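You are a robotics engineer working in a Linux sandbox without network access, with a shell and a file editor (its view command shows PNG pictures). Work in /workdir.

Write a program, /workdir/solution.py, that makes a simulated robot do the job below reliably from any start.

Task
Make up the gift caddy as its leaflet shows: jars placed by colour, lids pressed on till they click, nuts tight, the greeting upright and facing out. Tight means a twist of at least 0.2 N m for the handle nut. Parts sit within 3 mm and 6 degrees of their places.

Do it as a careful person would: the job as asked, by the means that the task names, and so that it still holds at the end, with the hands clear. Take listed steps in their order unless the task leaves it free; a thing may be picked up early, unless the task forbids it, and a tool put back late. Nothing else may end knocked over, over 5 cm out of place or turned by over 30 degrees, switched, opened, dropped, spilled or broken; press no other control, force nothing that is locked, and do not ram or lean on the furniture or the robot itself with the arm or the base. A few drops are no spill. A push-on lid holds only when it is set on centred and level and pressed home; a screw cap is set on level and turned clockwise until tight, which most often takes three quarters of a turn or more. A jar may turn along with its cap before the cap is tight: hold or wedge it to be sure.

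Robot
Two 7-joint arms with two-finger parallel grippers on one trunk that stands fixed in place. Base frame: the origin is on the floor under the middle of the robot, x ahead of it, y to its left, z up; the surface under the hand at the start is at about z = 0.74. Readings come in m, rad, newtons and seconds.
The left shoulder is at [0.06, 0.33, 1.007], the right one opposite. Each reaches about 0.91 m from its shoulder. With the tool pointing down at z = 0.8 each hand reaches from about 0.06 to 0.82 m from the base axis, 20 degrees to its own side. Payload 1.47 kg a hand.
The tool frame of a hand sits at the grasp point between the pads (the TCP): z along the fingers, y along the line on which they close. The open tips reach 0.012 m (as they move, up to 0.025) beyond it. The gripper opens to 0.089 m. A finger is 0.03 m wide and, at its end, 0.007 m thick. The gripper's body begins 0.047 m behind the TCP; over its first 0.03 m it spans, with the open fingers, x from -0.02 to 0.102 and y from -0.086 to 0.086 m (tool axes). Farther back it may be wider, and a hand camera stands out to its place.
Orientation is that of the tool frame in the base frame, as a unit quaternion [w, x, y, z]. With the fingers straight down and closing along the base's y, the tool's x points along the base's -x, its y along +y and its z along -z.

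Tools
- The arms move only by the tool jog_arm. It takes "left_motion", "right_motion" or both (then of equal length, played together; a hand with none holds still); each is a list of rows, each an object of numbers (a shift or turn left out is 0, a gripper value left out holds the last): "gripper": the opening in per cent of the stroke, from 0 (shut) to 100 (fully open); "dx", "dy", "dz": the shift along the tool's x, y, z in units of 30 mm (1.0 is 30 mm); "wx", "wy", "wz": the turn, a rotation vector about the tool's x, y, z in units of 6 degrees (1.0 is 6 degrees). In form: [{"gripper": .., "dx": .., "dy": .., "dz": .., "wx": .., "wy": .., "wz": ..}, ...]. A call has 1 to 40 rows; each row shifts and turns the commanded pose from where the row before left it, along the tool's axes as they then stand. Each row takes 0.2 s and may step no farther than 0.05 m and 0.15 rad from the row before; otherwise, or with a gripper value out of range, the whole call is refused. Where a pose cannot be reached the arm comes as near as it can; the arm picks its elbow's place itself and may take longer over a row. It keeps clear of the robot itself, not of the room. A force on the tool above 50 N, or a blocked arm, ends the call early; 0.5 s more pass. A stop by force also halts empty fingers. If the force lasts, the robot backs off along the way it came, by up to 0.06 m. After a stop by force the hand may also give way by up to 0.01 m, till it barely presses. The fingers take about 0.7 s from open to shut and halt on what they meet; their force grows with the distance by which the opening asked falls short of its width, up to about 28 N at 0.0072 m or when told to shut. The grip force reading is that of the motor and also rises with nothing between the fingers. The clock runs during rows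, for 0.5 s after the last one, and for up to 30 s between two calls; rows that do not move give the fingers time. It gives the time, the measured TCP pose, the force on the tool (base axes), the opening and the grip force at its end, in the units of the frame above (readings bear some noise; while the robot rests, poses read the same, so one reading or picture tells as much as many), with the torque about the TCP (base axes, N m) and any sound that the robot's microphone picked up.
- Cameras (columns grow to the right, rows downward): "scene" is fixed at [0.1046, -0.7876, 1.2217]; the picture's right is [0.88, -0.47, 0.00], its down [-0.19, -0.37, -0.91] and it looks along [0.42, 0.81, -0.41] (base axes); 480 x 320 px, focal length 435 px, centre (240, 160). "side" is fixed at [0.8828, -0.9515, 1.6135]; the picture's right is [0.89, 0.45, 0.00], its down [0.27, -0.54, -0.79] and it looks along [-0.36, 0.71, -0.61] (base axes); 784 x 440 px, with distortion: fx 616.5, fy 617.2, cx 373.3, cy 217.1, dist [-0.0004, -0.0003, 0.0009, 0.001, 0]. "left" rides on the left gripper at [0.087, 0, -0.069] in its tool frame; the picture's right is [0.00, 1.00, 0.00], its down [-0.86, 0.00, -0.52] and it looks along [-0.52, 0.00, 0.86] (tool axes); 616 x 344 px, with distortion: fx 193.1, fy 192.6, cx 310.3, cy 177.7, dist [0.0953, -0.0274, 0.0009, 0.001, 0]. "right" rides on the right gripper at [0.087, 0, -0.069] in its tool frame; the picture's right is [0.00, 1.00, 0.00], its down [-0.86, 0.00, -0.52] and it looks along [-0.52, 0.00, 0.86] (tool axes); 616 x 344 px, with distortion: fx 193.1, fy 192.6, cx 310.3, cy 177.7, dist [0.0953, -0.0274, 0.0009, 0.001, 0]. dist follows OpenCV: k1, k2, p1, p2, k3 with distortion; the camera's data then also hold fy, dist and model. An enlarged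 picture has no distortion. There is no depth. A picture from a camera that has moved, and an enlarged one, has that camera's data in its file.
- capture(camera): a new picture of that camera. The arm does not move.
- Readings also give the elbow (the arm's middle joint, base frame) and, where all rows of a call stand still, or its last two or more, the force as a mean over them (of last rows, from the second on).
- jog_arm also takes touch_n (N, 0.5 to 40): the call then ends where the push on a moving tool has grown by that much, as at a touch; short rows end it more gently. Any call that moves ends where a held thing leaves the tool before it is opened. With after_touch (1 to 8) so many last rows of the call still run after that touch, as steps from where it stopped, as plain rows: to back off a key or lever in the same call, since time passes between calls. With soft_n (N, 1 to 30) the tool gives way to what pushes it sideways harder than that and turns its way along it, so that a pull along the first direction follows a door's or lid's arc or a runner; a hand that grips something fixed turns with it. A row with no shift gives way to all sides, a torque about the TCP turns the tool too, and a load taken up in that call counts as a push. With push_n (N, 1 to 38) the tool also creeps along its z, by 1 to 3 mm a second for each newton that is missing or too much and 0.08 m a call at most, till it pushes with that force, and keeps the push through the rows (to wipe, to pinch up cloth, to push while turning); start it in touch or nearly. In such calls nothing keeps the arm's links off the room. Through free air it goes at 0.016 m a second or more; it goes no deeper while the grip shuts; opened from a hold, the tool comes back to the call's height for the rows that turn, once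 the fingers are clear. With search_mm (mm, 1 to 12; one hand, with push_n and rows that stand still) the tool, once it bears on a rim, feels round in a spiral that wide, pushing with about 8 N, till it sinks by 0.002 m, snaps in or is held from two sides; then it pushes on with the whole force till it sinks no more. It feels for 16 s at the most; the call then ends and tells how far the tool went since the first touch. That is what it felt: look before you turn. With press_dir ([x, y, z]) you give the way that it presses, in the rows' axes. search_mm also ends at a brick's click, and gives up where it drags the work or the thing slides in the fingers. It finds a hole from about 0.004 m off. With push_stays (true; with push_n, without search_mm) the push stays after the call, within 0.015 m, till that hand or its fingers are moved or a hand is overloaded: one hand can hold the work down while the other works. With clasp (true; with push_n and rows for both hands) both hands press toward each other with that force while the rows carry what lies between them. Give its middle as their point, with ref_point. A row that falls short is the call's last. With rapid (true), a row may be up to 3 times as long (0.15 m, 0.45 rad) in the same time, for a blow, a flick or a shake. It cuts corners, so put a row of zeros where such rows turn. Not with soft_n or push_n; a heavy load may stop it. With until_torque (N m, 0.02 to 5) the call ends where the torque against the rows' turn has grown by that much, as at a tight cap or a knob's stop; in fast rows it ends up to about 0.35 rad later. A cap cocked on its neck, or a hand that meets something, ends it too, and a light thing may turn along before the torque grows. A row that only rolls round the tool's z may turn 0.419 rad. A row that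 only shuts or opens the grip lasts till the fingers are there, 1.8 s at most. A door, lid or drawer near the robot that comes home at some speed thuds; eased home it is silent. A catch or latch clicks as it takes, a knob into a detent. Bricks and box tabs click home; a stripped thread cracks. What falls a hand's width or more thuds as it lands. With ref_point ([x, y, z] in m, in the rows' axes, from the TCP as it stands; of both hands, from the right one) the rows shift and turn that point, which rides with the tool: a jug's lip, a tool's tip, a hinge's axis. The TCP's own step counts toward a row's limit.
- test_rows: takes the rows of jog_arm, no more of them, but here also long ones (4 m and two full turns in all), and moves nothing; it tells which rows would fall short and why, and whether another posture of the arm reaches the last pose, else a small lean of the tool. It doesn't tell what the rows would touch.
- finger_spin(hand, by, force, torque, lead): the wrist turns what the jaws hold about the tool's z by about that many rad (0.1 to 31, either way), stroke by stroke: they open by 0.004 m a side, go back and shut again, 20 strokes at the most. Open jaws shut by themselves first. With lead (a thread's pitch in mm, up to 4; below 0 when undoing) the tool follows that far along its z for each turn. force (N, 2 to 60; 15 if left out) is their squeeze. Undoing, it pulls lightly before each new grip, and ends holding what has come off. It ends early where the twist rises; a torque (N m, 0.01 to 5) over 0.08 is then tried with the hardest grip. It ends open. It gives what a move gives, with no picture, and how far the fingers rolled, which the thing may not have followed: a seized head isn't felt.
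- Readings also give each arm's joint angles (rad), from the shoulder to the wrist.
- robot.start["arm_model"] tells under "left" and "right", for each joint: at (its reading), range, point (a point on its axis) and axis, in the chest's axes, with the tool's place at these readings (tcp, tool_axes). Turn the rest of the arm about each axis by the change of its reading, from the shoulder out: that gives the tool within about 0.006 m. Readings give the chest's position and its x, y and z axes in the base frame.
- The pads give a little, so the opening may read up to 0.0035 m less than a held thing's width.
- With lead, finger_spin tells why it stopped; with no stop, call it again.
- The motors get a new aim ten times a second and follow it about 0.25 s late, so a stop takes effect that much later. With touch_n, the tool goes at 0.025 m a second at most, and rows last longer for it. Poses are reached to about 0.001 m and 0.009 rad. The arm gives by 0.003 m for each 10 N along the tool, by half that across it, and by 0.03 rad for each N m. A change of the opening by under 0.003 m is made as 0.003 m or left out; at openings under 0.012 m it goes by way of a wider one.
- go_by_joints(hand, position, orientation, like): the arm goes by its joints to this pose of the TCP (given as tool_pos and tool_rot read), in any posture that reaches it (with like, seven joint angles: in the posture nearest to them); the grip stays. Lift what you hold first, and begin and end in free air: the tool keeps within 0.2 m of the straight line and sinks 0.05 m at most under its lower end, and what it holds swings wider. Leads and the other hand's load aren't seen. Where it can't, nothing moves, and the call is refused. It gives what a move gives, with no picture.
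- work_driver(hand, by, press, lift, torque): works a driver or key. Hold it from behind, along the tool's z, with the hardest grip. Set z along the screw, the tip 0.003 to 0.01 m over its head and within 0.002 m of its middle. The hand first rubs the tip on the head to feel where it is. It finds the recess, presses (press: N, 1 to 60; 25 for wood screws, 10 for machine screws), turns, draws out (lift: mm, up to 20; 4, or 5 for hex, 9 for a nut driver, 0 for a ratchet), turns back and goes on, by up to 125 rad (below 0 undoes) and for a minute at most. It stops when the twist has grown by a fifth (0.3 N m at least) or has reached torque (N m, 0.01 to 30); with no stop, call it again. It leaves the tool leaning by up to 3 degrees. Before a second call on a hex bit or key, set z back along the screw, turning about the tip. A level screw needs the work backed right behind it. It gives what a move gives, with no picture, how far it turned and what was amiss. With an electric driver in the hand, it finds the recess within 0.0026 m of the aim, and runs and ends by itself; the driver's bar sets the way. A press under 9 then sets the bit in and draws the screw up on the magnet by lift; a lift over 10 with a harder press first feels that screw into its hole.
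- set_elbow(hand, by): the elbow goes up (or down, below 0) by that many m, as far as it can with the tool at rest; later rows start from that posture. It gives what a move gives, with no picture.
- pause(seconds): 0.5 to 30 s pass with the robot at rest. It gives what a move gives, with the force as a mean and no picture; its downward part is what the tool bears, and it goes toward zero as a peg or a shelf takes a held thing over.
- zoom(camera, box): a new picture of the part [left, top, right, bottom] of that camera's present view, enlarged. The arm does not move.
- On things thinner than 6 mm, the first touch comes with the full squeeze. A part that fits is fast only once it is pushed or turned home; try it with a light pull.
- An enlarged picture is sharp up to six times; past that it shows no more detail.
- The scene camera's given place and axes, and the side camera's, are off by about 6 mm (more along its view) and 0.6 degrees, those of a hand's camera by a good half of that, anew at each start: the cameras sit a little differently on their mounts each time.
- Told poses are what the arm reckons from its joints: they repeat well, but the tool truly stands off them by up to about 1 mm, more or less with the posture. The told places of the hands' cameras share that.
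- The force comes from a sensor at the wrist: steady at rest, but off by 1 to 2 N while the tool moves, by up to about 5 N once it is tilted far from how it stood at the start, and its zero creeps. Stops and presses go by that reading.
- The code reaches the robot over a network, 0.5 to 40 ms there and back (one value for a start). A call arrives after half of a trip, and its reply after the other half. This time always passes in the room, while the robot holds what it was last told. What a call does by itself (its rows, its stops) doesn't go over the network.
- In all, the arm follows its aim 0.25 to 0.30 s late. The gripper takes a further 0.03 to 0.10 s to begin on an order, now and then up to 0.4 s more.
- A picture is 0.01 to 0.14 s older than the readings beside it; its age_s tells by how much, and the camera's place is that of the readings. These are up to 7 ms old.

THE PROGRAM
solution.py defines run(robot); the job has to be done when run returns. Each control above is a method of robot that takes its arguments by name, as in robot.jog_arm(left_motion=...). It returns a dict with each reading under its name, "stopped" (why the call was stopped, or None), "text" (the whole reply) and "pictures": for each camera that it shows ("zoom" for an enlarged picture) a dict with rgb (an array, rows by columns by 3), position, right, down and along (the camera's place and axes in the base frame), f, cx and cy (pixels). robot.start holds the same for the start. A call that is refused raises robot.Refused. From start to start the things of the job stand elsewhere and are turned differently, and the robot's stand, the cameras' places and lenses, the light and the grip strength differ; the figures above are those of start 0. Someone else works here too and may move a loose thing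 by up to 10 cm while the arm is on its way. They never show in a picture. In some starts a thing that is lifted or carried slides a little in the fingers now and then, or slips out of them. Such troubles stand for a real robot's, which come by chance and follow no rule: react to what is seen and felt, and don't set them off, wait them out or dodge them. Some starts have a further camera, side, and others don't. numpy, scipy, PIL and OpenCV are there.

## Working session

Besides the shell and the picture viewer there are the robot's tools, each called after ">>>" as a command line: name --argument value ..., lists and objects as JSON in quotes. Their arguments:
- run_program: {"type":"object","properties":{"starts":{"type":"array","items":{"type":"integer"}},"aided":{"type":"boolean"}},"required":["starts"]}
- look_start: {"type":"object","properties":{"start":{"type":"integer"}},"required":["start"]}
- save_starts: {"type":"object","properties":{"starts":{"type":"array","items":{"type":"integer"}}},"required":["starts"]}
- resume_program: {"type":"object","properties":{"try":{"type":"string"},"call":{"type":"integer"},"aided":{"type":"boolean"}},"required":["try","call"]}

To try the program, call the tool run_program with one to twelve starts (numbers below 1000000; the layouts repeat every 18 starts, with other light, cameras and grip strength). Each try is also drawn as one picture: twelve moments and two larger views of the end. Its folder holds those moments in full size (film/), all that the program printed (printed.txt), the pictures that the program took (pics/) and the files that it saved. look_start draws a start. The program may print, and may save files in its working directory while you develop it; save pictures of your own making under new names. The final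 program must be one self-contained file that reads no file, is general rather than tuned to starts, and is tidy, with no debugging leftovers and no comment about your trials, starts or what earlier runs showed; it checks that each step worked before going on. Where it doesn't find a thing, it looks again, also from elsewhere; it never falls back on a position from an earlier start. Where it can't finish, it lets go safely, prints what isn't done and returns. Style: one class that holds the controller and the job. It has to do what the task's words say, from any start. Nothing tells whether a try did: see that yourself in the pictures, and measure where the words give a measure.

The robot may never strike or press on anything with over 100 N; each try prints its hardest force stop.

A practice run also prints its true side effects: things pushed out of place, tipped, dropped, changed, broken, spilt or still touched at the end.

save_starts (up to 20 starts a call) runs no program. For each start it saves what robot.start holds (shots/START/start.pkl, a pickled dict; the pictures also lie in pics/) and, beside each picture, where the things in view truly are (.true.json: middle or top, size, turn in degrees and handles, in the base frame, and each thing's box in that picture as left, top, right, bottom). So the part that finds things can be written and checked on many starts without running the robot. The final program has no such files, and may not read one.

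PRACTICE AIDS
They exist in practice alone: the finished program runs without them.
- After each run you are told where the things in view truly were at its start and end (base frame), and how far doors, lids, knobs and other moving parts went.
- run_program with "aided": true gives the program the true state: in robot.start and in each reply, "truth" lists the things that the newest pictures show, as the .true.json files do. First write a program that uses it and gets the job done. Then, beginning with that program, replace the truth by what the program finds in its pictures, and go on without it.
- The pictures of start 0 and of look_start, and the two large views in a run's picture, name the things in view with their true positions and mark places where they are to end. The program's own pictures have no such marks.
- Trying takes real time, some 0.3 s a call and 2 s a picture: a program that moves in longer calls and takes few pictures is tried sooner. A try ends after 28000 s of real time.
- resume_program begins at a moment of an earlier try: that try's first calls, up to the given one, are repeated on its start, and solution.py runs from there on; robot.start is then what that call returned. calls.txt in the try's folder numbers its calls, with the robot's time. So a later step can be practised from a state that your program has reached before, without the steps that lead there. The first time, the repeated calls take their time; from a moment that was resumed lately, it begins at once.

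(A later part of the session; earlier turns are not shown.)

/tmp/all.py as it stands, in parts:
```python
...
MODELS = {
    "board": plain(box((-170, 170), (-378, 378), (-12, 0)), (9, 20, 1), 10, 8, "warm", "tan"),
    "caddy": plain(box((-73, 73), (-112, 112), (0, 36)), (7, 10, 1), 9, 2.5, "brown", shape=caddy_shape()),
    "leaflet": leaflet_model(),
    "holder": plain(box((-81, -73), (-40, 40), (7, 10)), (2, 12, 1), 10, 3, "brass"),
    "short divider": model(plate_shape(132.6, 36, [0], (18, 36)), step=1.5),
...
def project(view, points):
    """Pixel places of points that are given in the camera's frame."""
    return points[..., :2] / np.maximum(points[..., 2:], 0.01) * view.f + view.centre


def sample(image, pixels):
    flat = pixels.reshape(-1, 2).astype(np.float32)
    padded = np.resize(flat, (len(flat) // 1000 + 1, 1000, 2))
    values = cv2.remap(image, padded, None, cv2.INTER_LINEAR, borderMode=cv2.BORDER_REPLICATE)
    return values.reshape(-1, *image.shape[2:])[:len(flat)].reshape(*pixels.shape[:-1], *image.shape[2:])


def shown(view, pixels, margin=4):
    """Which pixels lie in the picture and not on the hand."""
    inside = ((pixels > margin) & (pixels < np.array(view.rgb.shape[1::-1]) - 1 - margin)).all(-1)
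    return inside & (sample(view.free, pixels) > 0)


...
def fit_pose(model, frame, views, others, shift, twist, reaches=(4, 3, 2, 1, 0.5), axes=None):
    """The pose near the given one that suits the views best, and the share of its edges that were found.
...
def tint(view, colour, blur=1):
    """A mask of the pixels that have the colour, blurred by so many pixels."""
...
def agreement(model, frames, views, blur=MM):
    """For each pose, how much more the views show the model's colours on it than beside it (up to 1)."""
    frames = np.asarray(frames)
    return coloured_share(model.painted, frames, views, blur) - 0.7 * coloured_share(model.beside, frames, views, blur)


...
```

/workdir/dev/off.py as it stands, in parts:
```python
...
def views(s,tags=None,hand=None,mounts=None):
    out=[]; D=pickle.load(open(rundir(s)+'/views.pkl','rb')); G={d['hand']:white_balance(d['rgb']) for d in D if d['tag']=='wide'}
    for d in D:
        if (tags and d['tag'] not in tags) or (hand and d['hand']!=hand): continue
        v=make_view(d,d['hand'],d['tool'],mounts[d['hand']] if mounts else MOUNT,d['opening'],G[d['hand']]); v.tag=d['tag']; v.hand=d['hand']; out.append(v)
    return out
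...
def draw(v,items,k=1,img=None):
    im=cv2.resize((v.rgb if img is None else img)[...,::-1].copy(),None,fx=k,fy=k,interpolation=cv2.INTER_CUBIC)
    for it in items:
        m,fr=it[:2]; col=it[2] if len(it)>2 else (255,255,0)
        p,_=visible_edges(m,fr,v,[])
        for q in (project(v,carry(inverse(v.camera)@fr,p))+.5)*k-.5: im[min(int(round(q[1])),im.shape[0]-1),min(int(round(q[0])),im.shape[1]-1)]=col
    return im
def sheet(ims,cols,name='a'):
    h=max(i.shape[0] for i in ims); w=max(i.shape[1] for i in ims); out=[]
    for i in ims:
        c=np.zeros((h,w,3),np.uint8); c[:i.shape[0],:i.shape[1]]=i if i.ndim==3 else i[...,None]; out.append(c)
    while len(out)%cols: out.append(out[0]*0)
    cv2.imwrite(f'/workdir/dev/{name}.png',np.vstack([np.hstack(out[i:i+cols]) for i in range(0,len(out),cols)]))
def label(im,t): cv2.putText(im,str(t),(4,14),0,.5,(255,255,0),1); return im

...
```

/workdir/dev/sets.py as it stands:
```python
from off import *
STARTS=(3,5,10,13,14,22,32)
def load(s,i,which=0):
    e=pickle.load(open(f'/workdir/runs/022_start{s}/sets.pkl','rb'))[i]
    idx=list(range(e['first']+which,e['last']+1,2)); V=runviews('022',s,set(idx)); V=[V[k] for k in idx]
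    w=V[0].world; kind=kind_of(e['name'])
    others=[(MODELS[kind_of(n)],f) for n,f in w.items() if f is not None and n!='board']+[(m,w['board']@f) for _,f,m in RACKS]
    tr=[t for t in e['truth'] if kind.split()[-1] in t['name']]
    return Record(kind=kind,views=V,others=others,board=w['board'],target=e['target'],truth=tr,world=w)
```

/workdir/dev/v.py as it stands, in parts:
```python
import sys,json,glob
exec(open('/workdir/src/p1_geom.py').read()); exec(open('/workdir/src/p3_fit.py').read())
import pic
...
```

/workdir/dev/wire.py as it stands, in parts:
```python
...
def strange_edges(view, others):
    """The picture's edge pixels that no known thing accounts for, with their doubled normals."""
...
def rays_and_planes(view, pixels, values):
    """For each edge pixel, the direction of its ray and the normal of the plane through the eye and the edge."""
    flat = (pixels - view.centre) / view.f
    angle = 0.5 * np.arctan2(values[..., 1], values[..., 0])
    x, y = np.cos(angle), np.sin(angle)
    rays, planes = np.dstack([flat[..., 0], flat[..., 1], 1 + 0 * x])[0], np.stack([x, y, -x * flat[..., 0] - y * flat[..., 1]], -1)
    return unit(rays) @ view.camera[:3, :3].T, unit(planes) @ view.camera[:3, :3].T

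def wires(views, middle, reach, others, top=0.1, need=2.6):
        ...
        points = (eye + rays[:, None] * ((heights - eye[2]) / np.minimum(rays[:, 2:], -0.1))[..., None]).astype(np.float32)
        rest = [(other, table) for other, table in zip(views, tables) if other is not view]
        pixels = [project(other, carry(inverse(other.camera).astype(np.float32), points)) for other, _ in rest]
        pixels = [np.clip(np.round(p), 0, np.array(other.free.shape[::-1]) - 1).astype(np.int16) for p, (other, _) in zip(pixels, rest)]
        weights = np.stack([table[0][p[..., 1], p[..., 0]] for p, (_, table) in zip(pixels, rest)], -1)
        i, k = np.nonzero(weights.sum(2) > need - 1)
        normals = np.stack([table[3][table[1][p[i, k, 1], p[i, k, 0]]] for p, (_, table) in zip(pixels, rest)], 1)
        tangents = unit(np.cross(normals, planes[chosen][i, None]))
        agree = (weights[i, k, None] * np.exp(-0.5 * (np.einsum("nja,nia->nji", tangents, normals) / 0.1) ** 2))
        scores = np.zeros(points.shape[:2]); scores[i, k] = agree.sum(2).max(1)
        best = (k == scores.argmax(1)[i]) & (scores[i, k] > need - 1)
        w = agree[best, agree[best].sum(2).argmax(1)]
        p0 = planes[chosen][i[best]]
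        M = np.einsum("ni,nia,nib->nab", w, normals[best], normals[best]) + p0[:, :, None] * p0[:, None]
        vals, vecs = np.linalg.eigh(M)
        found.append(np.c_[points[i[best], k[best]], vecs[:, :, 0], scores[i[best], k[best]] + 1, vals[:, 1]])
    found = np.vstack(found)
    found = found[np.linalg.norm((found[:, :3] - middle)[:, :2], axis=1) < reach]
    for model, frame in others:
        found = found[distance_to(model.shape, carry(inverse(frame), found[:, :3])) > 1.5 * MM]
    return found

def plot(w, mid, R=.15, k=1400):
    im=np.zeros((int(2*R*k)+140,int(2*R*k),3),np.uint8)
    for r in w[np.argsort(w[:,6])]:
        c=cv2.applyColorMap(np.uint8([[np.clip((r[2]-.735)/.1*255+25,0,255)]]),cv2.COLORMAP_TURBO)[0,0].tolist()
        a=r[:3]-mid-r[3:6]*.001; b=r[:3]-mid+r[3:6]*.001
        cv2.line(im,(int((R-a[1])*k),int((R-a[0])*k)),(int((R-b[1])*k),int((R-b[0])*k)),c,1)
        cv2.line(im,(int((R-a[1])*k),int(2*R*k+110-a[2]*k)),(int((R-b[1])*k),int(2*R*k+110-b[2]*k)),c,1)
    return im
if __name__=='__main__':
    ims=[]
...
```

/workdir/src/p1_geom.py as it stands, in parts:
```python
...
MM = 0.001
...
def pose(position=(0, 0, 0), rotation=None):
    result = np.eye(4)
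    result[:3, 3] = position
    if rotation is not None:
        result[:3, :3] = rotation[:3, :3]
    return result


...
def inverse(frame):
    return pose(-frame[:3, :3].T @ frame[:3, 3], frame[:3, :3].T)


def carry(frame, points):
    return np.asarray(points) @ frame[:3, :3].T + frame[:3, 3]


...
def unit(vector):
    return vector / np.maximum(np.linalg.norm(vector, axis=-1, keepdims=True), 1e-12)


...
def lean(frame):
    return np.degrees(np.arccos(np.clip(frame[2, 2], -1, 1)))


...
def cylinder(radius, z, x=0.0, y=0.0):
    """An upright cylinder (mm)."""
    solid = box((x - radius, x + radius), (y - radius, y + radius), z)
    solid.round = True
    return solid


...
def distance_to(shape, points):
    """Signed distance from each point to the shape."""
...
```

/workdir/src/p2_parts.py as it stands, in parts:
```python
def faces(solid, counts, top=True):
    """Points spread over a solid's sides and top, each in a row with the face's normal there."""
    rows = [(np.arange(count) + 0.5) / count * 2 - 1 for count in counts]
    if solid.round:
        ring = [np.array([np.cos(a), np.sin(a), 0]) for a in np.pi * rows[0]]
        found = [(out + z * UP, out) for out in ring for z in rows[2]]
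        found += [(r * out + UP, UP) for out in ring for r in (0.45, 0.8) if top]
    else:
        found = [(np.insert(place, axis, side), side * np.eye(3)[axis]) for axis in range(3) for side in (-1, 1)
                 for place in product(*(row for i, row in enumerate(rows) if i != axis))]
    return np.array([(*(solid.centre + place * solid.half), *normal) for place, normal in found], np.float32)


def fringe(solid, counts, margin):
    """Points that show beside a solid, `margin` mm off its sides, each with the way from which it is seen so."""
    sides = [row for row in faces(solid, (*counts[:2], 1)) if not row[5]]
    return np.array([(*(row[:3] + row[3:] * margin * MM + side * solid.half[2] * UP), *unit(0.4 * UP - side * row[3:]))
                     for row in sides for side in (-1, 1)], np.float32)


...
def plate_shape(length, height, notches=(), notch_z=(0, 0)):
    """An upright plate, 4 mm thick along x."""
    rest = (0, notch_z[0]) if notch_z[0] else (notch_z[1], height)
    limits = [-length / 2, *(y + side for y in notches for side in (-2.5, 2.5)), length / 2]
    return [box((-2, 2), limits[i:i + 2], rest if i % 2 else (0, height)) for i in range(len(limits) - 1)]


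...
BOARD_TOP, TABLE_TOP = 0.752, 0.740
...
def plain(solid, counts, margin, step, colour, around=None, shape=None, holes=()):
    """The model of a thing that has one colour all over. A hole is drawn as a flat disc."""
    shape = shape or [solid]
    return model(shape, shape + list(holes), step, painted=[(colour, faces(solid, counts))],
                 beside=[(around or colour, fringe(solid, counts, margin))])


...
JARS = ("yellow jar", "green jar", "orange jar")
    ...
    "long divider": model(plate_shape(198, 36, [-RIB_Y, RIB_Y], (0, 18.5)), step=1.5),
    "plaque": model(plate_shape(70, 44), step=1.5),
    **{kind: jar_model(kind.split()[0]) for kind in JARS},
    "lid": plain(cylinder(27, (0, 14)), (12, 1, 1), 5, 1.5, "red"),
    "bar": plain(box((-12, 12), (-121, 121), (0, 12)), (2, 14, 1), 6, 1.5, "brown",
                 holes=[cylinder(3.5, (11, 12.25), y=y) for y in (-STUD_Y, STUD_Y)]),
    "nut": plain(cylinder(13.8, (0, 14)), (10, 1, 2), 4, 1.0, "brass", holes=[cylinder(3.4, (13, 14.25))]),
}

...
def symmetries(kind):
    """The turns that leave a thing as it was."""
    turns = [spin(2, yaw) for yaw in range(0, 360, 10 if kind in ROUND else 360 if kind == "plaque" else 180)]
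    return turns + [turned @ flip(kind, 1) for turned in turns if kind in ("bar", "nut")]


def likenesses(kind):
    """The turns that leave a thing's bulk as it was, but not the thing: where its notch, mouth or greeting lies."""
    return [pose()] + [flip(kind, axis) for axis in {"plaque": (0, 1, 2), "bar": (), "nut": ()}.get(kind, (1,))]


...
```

View /workdir/dev/a.png

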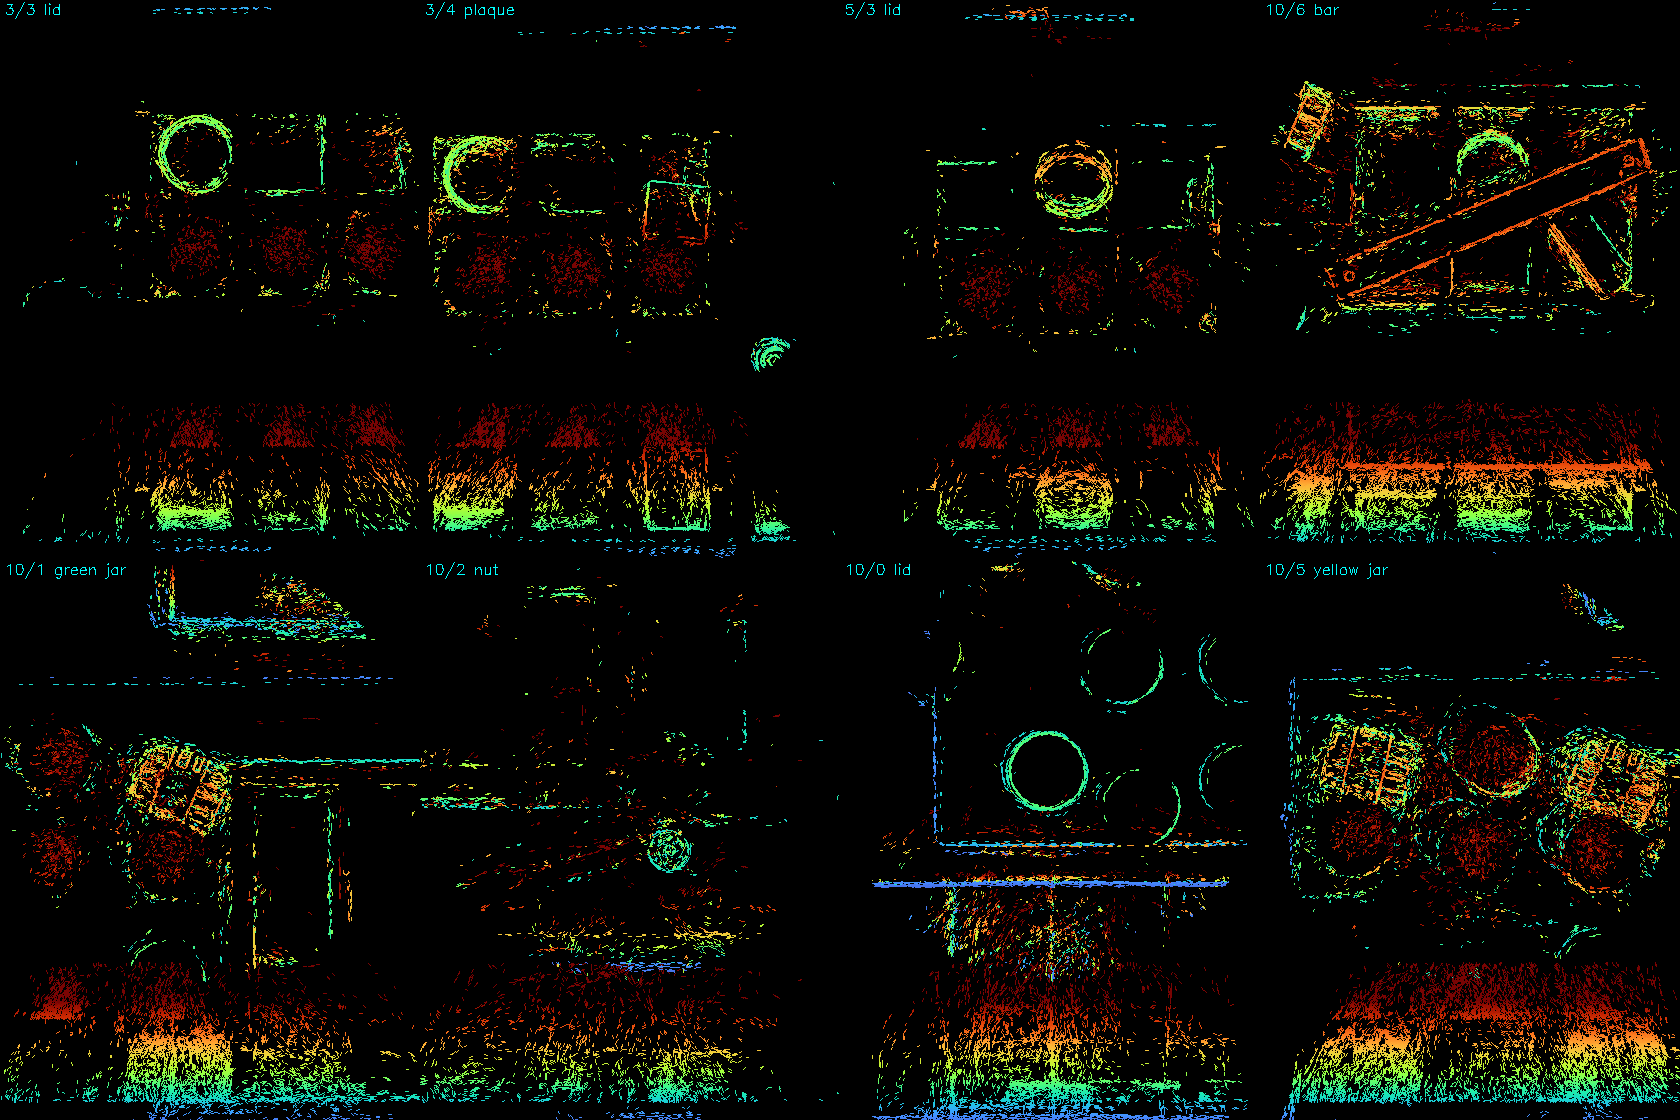

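```bash
cd /workdir/dev; cat > mkw.py <<'E'
from wire import *
W={}
for s in STARTS:
  for i in range(8):
    d=load(s,i); W[s,i]=wires(d.views,d.target,.15,d.others+[(MODELS['board'],d.board)],need=2.7)
pickle.dump(W,open('/tmp/wires.pkl','wb'))
E
time python3 mkw.py
cat > t.py <<'E'
from wire import *
W=pickle.load(open('/tmp/wires.pkl','rb'))
def cont(w):
    w=w[w[:,7]>.05]
    d,idx=cKDTree(w[:,:3]).query(w[:,:3],40,distance_upper_bound=.006); ok=np.isfinite(d); idx=np.minimum(idx,len(w)-1)
    off=w[idx,:3]-w[:,None,:3]; t=w[:,None,3:6]
    along=(off*t).sum(2); lat=np.linalg.norm(off-along[...,None]*t,axis=2)
    good=ok&(lat<.0007+.15*np.abs(along))&(np.abs((w[idx,3:6]*t).sum(2))>.95)
    n=(good*np.abs(along)).sum(1)*1e3
    return w[(n>15)&(good.sum(1)>.25*ok.sum(1))]
ims=[]
for s,i in((3,3),(3,4),(5,3),(10,6),(10,1),(10,2),(10,0),(10,5)):
    e=pickle.load(open(f'/workdir/runs/022_start{s}/sets.pkl','rb'))[i]
    w=cont(W[s,i]); print(len(W[s,i]),len(w)); ims.append(label(plot(w,e['target']),f'{s}/{i}'))
sheet(ims,4)
E
python3 t.py
```

```text
6619 331
8288 554
6020 349
13714 2249
10247 793
8929 319
11499 1502
14059 666
real	2m32.233s
user	2m26.146s
sys	0m6.785s
```

View /workdir/dev/a.png

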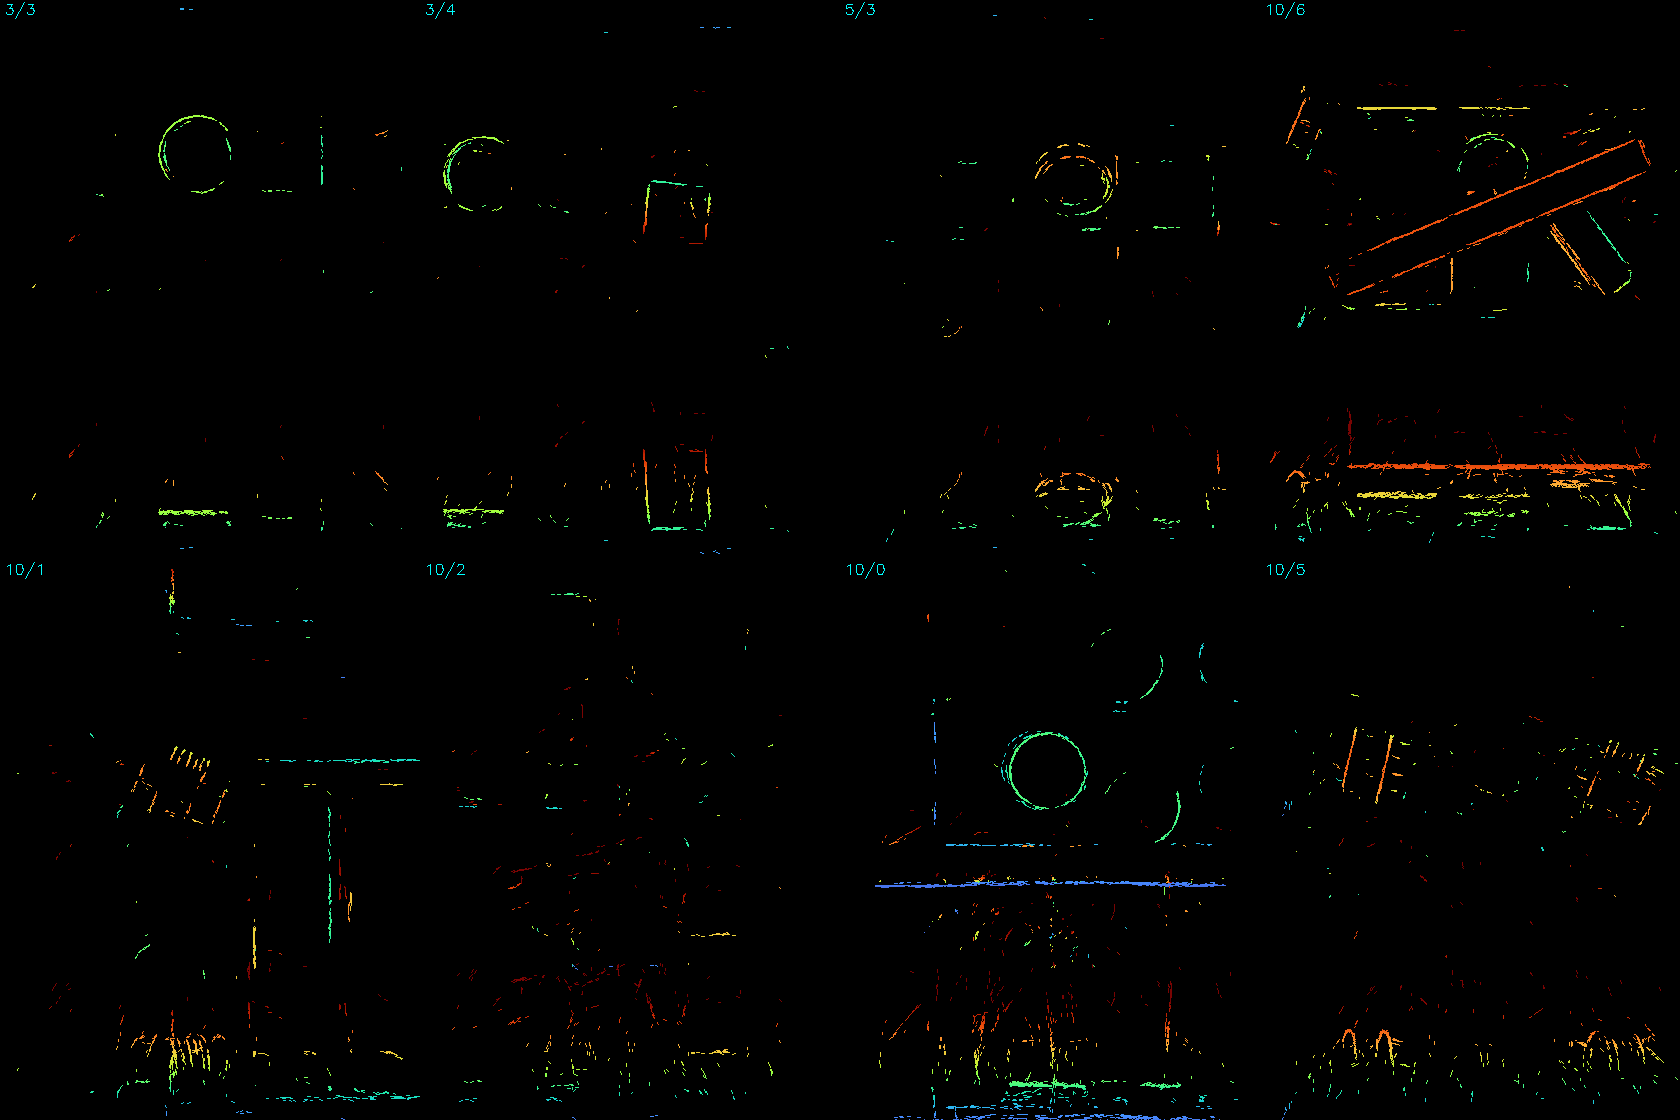

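```bash
cd /workdir && python3 - <<'E'
import re
p='src/p2_parts.py'; s=open(p).read()
s=s.replace('''    "plaque": model(plate_shape(70, 44), step=1.5),
''','''    "plaque": plain(plate_shape(70, 44)[0], (1, 6, 4), 5, 1.5, "red"),
''')
s=s.replace('''    "lid": plain(cylinder(27, (0, 14)), (12, 1, 1), 5, 1.5, "red"),
''','''    "lid": plain(cylinder(27, (0, 14)), (12, 1, 1), 5, 1.5, "red", holes=[cylinder(24.7, (-0.25, 1))]),
''')
s=s.replace('''    "nut": plain(cylinder(13.8, (0, 14)), (10, 1, 2), 4, 1.0, "brass", holes=[cylinder(3.4, (13, 14.25))]),
''','''    "nut": plain(cylinder(13.8, (4, 14)), (10, 1, 2), 4, 1.0, "brass", shape=[cylinder(13.8, (4, 14)), cylinder(8.8, (0, 4))],
                 holes=[cylinder(3.4, (-0.25, 14.25))]),
''')
s=s.replace('''for turned in turns if kind in ("bar", "nut")]''','''for turned in turns if kind == "bar"]''')
s=s.replace('''{"plaque": (0, 1, 2), "bar": (), "nut": ()}''','''{"plaque": (0, 1, 2), "bar": ()}''')
s=s.replace('''holes=[cylinder(3.5, (11, 12.25), y=y)''','''holes=[cylinder(3.5, (-0.25, 12.25), y=y)''')
open(p,'w').write(s)
p='src/p1_geom.py'; s=open(p).read()
print(s[s.index('def faces'):s.index('def fringe')])
E
cd dev; cat > wire2.py <<'E'
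from wire import *

def wires(views, colours, middle, reach, top, others):
    """Points near the middle where the views agree on an edge that no known thing accounts for.

    Returns them with their directions, and with weights that tell how well each lines up with its neighbours.
    """
    tables = []
    for view in views:
        pixels, values = strange_edges(view, others)
        if colours:
            keep = sum(sample(tint(view, colour, 2), pixels) for colour in colours) > 0.12
            pixels, values = pixels[keep], values[keep]
        if len(pixels) < 5: continue
        blank = np.ones(view.free.shape, np.uint8)
        blank[pixels[:, 1].astype(int), pixels[:, 0].astype(int)] = 0
        distance, labels = cv2.distanceTransformWithLabels(blank, cv2.DIST_L2, 5, labelType=cv2.DIST_LABEL_PIXEL)
        scale = max(1.0, 0.8 * MM * view.f / np.linalg.norm(view.camera[:3, 3] - middle))
        rays, planes = rays_and_planes(view, pixels, values)
        tables.append(Record(view=view, near=np.exp(-0.5 * (distance / scale) ** 2).astype(np.float32), nearest=labels - 1, rays=rays, planes=planes))
    heights, found = np.arange(TABLE_TOP - MM, top, 0.8 * MM), []
    for own in tables:
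        eye, rest = own.view.camera[:3, 3], [table for table in tables if table is not own]
        chosen = np.flatnonzero(np.linalg.norm(np.cross(own.rays, middle - eye), axis=1) < reach)
        chosen = chosen[::len(chosen) // 3000 + 1]
        rays, planes = own.rays[chosen], own.planes[chosen]
        points = (eye + rays[:, None] * ((heights - eye[2]) / np.minimum(rays[:, 2:], -0.1))[..., None]).astype(np.float32)
        pixels = [project(table.view, carry(inverse(table.view.camera).astype(np.float32), points)) for table in rest]
        pixels = [np.clip(np.round(p), 0, np.array(table.near.shape[::-1]) - 1).astype(np.int16) for p, table in zip(pixels, rest)]
        weights = np.stack([table.near[p[..., 1], p[..., 0]] for p, table in zip(pixels, rest)], -1)
        i, k = np.nonzero(weights.sum(2) > 1.6)
        normals = np.stack([table.planes[table.nearest[p[i, k, 1], p[i, k, 0]]] for p, table in zip(pixels, rest)], 1)
        tangents = unit(np.cross(normals, planes[i, None]))
        agree = weights[i, k, None] * np.exp(-0.5 * (np.einsum("nja,nia->nji", tangents, normals) / 0.1) ** 2)
        scores = np.zeros(points.shape[:2])
        scores[i, k] = agree.sum(2).max(1)
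        best = (k == scores.argmax(1)[i]) & (scores[i, k] > 1.6)
        shares = agree[best, agree[best].sum(2).argmax(1)]
        spread, axes = np.linalg.eigh(np.einsum("ni,nia,nib->nab", shares, normals[best], normals[best])
                                      + planes[i[best], :, None] * planes[i[best], None])
        found.append(np.c_[points[i[best], k[best]], axes[:, :, 0]][spread[:, 1] > 0.03])
    found = np.vstack(found)
    found = found[np.linalg.norm((found[:, :3] - middle)[:, :2], axis=1) < reach]
    for model, frame in others:
        found = found[distance_to(model.shape, carry(inverse(frame), found[:, :3])) > MM]
    points, tangents = found[:, :3], found[:, 3:]
    distance, near = cKDTree(points).query(points, 40, distance_upper_bound=0.006)
    near = np.where(np.isfinite(distance), near, np.arange(len(points))[:, None])
    off = points[near] - points[:, None]
    along = np.abs((off * tangents[:, None]).sum(2))
    lined_up = (np.linalg.norm(np.cross(off, tangents[:, None]), axis=2) < 0.7 * MM + 0.2 * along) & (np.abs((tangents[near] * tangents[:, None]).sum(2)) > 0.93) & (along > 0.5 * MM)
    weights = (lined_up.sum(1) / (np.isfinite(distance).sum(1) + 5)) ** 2
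    keep = weights > 0.005
    return points[keep], tangents[keep], weights[keep]

def pair_frames(p, s, q, t):
    """For pairs of edge points p, q with directions s, t: figures that don't depend on their pose, and frames that do."""
    length = np.linalg.norm(q - p, axis=1, keepdims=True)
    x = (q - p) / length
    y = unit(s + t - x * ((s + t) * x).sum(1, keepdims=True))
    frames = np.tile(np.eye(4), (len(p), 1, 1))
    frames[:, :3] = np.stack([x, y, np.cross(x, y), (p + q) / 2], 2)
    figures = np.c_[length / MM, *(8 * np.einsum("nab,na->nb", frames[:, :3, :3], v) for v in (s, t))]
    return figures, frames

def marks(points, tangents):
    """Edge points as places in a space in which points of like direction are near each other."""
    x, y, z = np.moveaxis(tangents, -1, 0)
    return np.concatenate([points / MM, 4 * np.stack([x * x, y * y, z * z, 1.41 * x * y, 1.41 * y * z, 1.41 * z * x], -1)], -1)

def wire_poses(model, wire, count):
    points, tangents, weights = wire
    chance = np.random.default_rng(0)
    span = min(2 * model.half.max(), 0.09)
    a, b = chance.choice(len(points), (2, 200000), p=weights / weights.sum())
    x = points[b] - points[a]; length = np.linalg.norm(x, axis=1); x = unit(x)
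    s, t = tangents[a], tangents[b]
    t = t * np.sign(((s * t).sum(1) - (s * x).sum(1) * (t * x).sum(1)) + 1e-9)[:, None]
    good = np.flatnonzero((length > 0.25 * span) & (length < span) & (np.linalg.norm(np.cross(s + t, x), axis=1) > 0.7))[:6000]
    seen, places = pair_frames(points[a[good]], s[good], points[b[good]], t[good])
    own, along = model.edges
    a, b = chance.integers(len(own), size=(2, 300000))
    good = np.flatnonzero(np.abs(np.linalg.norm(own[a] - own[b], axis=1) - 0.625 * span) < 0.4 * span)[:100000]
    signs = chance.choice((-1, 1), (2, len(good), 1))
    known, origins = pair_frames(own[a[good]], along[a[good]] * signs[0], own[b[good]], along[b[good]] * signs[1])
    distance, match = cKDTree(known).query(seen, 4, distance_upper_bound=2.5)
    i, k = np.nonzero(np.isfinite(distance))
    origins = origins[match[i, k]]
    ok = np.abs(np.linalg.det(origins) - 1) < 0.01
    frames = places[i[ok]] @ np.linalg.inv(origins[ok])
    tree = cKDTree(marks(points, tangents))
    for number, keep, reach, rounds in ((40, 400, 4, 0), (120, 400, 5, 3), (120, 100, 2.5, 4)):
        pick = chance.permutation(len(own))[:number]
        for turn_ in range(rounds + 1):
            turns = frames[:, :3, :3].transpose(0, 2, 1)
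            there = own[pick] @ turns + frames[:, None, :3, 3]; directions = along[pick] @ turns
            distance, near = tree.query(marks(there, directions), distance_upper_bound=1.5 * reach)
            near = np.minimum(near, len(points) - 1)
            fit = np.exp(-2 * (distance / reach) ** 2) * weights[near] ** 0.25
            if turn_ < rounds:
                centre = there.mean(1, keepdims=True)
                across = np.eye(3) - directions[..., None] * directions[..., None, :]
                slopes = across @ np.concatenate([np.broadcast_to(np.eye(3), across.shape), np.cross(np.eye(3), (there - centre)[..., None, :]).swapaxes(-1, -2) / 0.03], -1)
                normal = np.einsum("np,npai,npaj->nij", fit, slopes, slopes, optimize=True) + 0.2 * np.eye(6)
                step = np.linalg.solve(normal, np.einsum("np,npai,npa->ni", fit, slopes, points[near] - there, optimize=True)[..., None])[..., 0]
                turned = Rotation.from_rotvec(step[:, 3:] / 0.03).as_matrix()
                frames[:, :3, 3] = (turned @ (frames[:, :3, 3] - centre[:, 0])[..., None])[..., 0] + centre[:, 0] + step[:, :3]
                frames[:, :3, :3] = turned @ frames[:, :3, :3]
        order = np.argsort(-fit.mean(1))[:keep]
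        frames, scores = frames[order], fit.mean(1)[order]
    return frames, scores

COL={'lid':['red'],'nut':['brass'],'plaque':['red'],'bar':['brown'],**{k:[k.split()[0]] for k in JARS}}
if __name__=='__main__':
  R={}
  for s in map(int,sys.argv[1:]):
    for i in range(8):
        d=load(s,i); t=time.time(); m=MODELS[d.kind]
        w=wires(d.views,COL.get(d.kind),d.target,.15,BOARD_TOP+.11,d.others+[(MODELS['board'],d.board)]); t1=time.time()
        F,sc=wire_poses(m,w,10); R[s,i]=w,F,sc
        mids=F[:,:3,:3]@m.middle+F[:,:3,3]
        e=np.min([np.linalg.norm(mids-t_['centre'],axis=1) for t_ in d.truth],0)*1e3 if d.truth else 0*sc
        print(s,i,d.kind,len(w[0]),f'{t1-t:.1f} {time.time()-t1:.1f}',sc[0].round(2),e[:4].round(),'best',e.min().round(1),e.argmin(),flush=True)
  pickle.dump(R,open(f'/tmp/R{sys.argv[1]}.pkl','wb'))
E
(python3 wire2.py 3 5 > /tmp/o1 2>&1 & python3 wire2.py 10 14 > /tmp/o2 2>&1; wait); cat /tmp/o1 /tmp/o2
```

```text
3 0 lid 1420 1.3 1.7 0.23 [111. 111. 113. 111.] best 110.8 70
3 1 yellow jar 170 1.0 0.6 0.03 [21. 57. 57. 57.] best 17.4 65
3 2 nut 793 1.4 1.3 0.13 [1. 1. 1. 1.] best 1.0 30
3 3 lid 1675 1.3 1.5 0.2 [292. 292. 292. 292.] best 289.6 96
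3 4 plaque 3228 1.5 1.2 0.28 [1. 1. 1. 1.] best 0.9 8
3 5 green jar 52 0.7 0.5 0.02 [0. 0. 0. 0.] best 0.0 0
3 6 bar 4198 2.0 1.1 0.21 [1. 1. 1. 1.] best 0.3 70
3 7 nut 686 0.9 1.4 0.11 [5. 1. 1. 1.] best 0.9 26
5 0 lid 1162 1.0 1.4 0.21 [2. 2. 2. 2.] best 1.5 49
5 1 green jar 48 0.7 0.5 0.01 [17. 17. 17. 17.] best 16.5 0
5 2 nut 589 1.1 1.2 0.08 [1. 1. 1. 1.] best 0.7 63
5 3 lid 2170 1.4 1.4 0.24 [347. 347. 347. 347.] best 346.2 94
5 4 plaque 2830 1.3 1.1 0.29 [1. 1. 1. 1.] best 0.4 29
5 5 yellow jar 184 0.7 0.7 0.02 [38. 38. 38. 38.] best 35.7 63
5 6 bar 2961 1.8 0.9 0.13 [2. 1. 3. 3.] best 0.9 1
5 7 nut 730 0.8 1.5 0.11 [4. 4. 2. 2.] best 1.9 68
10 0 lid 2196 1.2 1.4 0.24 [71. 71. 72. 72.] best 70.6 42
10 1 green jar 1268 1.0 1.2 0.1 [16. 19. 14. 24.] best 13.4 72
10 2 nut 349 0.9 1.0 0.06 [3. 2. 3. 3.] best 0.6 98
10 3 lid 2660 1.4 1.5 0.21 [304. 305. 304. 304.] best 303.9 95
10 4 plaque 3271 1.3 1.2 0.35 [1. 1. 1. 1.] best 0.8 88
10 5 yellow jar 1368 0.9 1.2 0.12 [19. 19. 18. 19.] best 1.7 27
10 6 bar 5263 2.4 0.9 0.23 [2. 2. 2. 2.] best 1.2 53
10 7 nut 952 0.9 1.5 0.1 [1. 1. 1. 1.] best 1.0 91
14 0 lid 1084 1.0 1.5 0.22 [1. 1. 1. 1.] best 0.5 88
14 1 yellow jar 1146 1.2 1.1 0.11 [43. 17. 17. 17.] best 15.8 76
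14 2 nut 433 1.0 1.6 0.12 [1. 1. 1. 1.] best 1.0 1
14 3 lid 1734 1.3 1.6 0.2 [226. 226. 226. 226.] best 225.2 85
14 4 plaque 2907 1.4 1.3 0.29 [1. 1. 1. 1.] best 1.1 34
14 5 orange jar 1024 1.3 0.8 0.04 [30. 33. 19. 53.] best 17.1 21
14 6 bar 3810 2.1 1.0 0.19 [1. 1. 0. 1.] best 0.4 17
14 7 nut 575 0.7 1.5 0.12 [5. 5. 5. 5.] best 3.6 83Traceback (most recent call last):
  File "<stdin>", line 18, in <module>
ValueError: substring not found
```

```bash
cd /workdir/dev; cat > jar.py <<'E'
from wire2 import *
def colour_poses(model, views, middle, reach, others, count=6):
    chance = np.random.default_rng(0)
    places = np.mgrid[-reach:reach:0.006, -reach:reach:0.006, TABLE_TOP + 0.026:BOARD_TOP + 0.1:0.006].reshape(3, -1).T + middle * (1, 1, 0)
    hits, seen = np.zeros((2, len(places)))
    for view in views:
        pixels = project(view, carry(inverse(view.camera), places))
        width = int(view.f * 0.022 / np.linalg.norm(view.camera[:3, 3] - middle)) * 2 + 1
        mask = np.max([tint(view, colour) for colour, _ in model.painted], 0) * view.free
        hits += shown(view, pixels, 1) * np.sqrt(np.abs(sample(cv2.blur(mask, (width, width)), pixels)))
        seen += shown(view, pixels, 1)
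    order = np.argsort(-hits / (seen + 0.5))[:3000]
    places = places[order]
    for other, frame in others:
        places = places[distance_to(other.shape, carry(inverse(frame), places)) > 0.8 * model.half.min()]
    found = []
    for _ in range(count):
        if not len(places): break
        near = np.linalg.norm(places - places[0], axis=1) < 0.02
        middles, places = places[near][chance.integers(near.sum(), size=1500)], places[~near]
        turns = Rotation.random(1500, random_state=1).as_matrix()
        for spread in (1, 0.7, 0.5, 0.3, 0.2, 0.1):
            frames = np.tile(np.eye(4), (len(turns), 1, 1))
            frames[:, :3, :3], frames[:, :3, 3] = turns, middles - turns @ model.middle
            scores = agreement(model, frames, views, (0.7 + 2 * spread) * MM)
            best = np.argsort(-scores)[np.arange(300) % 15]
            frame, score = frames[best[0]], scores[best[0]]
            middles = middles[best] + chance.normal(0, 5 * MM * spread, (300, 3))
            turns = Rotation.from_rotvec(chance.normal(0, 0.25 * spread, (300, 3))).as_matrix() @ turns[best]
        found.append((frame, score))
    return found
if __name__=='__main__':
  for s in map(int,sys.argv[1:]):
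    for i in (1,5):
        d=load(s,i); t=time.time(); m=MODELS[d.kind]
        R=sorted(colour_poses(m,d.views,d.target,.15,d.others),key=lambda r:-r[1])
        out=''
        for f,sc in R[:3]:
            g,fo=fit_pose(m,f,d.views,d.others,(4,4,4),(8,8,8),(5,4,3,2,1,.5))
            e=[min([np.linalg.norm(carry(x,m.middle)-t_['centre']) for t_ in d.truth] or [0])*1e3 for x in (f,g)]
            out+=f' | {sc:.2f} e{e[0]:.0f} l{lean(f):.0f} > {fo:.2f} e{e[1]:.0f} l{lean(g):.0f}'
        tt=min(d.truth,key=lambda t_:np.linalg.norm(carry(R[0][0],m.middle)-t_['centre']))['tilt'] if d.truth else None
        print(s,i,d.kind[:3],f'{time.time()-t:.1f}s tilt',tt,out,flush=True)
E
(python3 jar.py 3 5 13 22 > /tmp/o1 2>&1 & python3 jar.py 10 14 32 > /tmp/o2 2>&1; wait); cat /tmp/o1 /tmp/o2
```

```text
3 1 yel 2.5s tilt 0  | 0.91 e2 l3 > 0.65 e7 l6 | 0.90 e2 l3 > 0.64 e8 l5 | 0.89 e1 l3 > 0.64 e8 l4
3 5 gre 2.2s tilt None  | 0.85 e0 l1 > 0.62 e0 l1 | 0.84 e0 l1 > 0.62 e0 l1 | 0.84 e0 l9 > 0.60 e0 l9
5 1 gre 2.3s tilt 0  | 0.84 e3 l4 > 0.55 e7 l7 | 0.84 e2 l4 > 0.56 e8 l2 | 0.84 e6 l5 > 0.54 e8 l7
5 5 yel 2.2s tilt 0  | 0.94 e0 l3 > 0.54 e7 l6 | 0.94 e2 l2 > 0.52 e7 l3 | 0.92 e3 l2 > 0.59 e3 l0
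13 1 gre 2.2s tilt 90  | 0.87 e1 l90 > 0.78 e1 l91 | 0.85 e2 l94 > 0.78 e1 l91 | 0.85 e3 l97 > 0.56 e3 l96
13 5 yel 2.0s tilt 180  | 0.73 e1 l175 > 0.84 e1 l179 | 0.73 e1 l173 > 0.84 e1 l179 | 0.73 e2 l171 > 0.84 e1 l179
22 1 yel 2.1s tilt 90  | 0.77 e28 l150 > 0.45 e30 l154 | 0.77 e25 l143 > 0.41 e26 l144 | 0.77 e26 l147 > 0.39 e27 l145
22 5 ora 2.1s tilt 0  | 0.91 e2 l2 > 0.64 e8 l5 | 0.91 e2 l2 > 0.60 e6 l6 | 0.90 e4 l3 > 0.63 e9 l4
10 1 gre 2.3s tilt 90  | 0.90 e2 l94 > 0.72 e1 l91 | 0.88 e3 l97 > 0.61 e2 l94 | 0.88 e3 l100 > 0.58 e3 l97
10 5 yel 2.0s tilt 90  | 0.94 e4 l98 > 0.54 e4 l96 | 0.93 e7 l107 > 0.52 e4 l97 | 0.92 e6 l106 > 0.52 e4 l97
14 1 yel 2.1s tilt 90  | 0.92 e3 l97 > 0.68 e2 l90 | 0.91 e5 l99 > 0.67 e2 l90 | 0.90 e12 l116 > 0.53 e9 l106
14 5 ora 2.2s tilt 0  | 0.92 e2 l3 > 0.70 e8 l4 | 0.92 e1 l2 > 0.68 e7 l4 | 0.92 e2 l3 > 0.69 e7 l5
32 1 yel 2.1s tilt 90  | 0.96 e1 l94 > 0.73 e1 l91 | 0.95 e3 l97 > 0.55 e5 l101 | 0.91 e8 l106 > 0.55 e5 l101
32 5 gre 2.1s tilt 0  | 0.88 e2 l3 > 0.61 e8 l8 | 0.87 e5 l3 > 0.61 e7 l5 | 0.86 e3 l3 > 0.62 e7 l2
```

```bash
cd /workdir/dev; cat > t.py <<'E'
from jar import *
ims=[]
for s,i in((3,1),(14,5),(22,1)):
    d=load(s,i,1); m=MODELS[d.kind]
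    t=min(d.truth,key=lambda t:np.linalg.norm(t['centre']-d.target)); c=np.array(t['centre']); print(t)
    f=pose(c-m.middle)
    g,fo=fit_pose(m,f,d.views,d.others,(4,4,4),(8,8,8),(5,4,3,2,1,.5)); print(err(g,f),fo)
    for k in (0,1,3,4,5):
        v=d.views[k]; p=project(v,carry(inverse(v.camera),c)); K=3
        im=draw(v,[(m,f)] if k in(0,4) and t['tilt']==0 else [],K); im=cv2.getRectSubPix(im,(380,380),tuple(map(float,p*K))); ims.append(im)
sheet(ims,5)
E
python3 t.py
```

```text
{'name': 'plain roll jar', 'centre': [0.663, 0.409, 0.782], 'size': [0.052, 0.052, 0.06], 'yaw': 29.0, 'tilt': 0, 'foot_top_z': [0.752, 0.812]}
[ 2.   4.6 -6.7  5.9 -1.7  0. ] 0.5484706363953005
{'name': 'chilli roll jar', 'centre': [0.587, 0.298, 0.782], 'size': [0.052, 0.052, 0.06], 'yaw': -83.0, 'tilt': 0, 'foot_top_z': [0.752, 0.812]}
[ 1.4 -0.2 -2.1  0.4 -2.2 -0. ] 0.6517419806186955
{'name': 'chilli roll jar', 'centre': [0.627, 0.266, 0.782], 'size': [0.052, 0.052, 0.06], 'yaw': -90.0, 'tilt': 0, 'foot_top_z': [0.752, 0.812]}
[ 0.3  0.4 -4.9  0.4 -1.7  0. ] 0.6111588269320586
```

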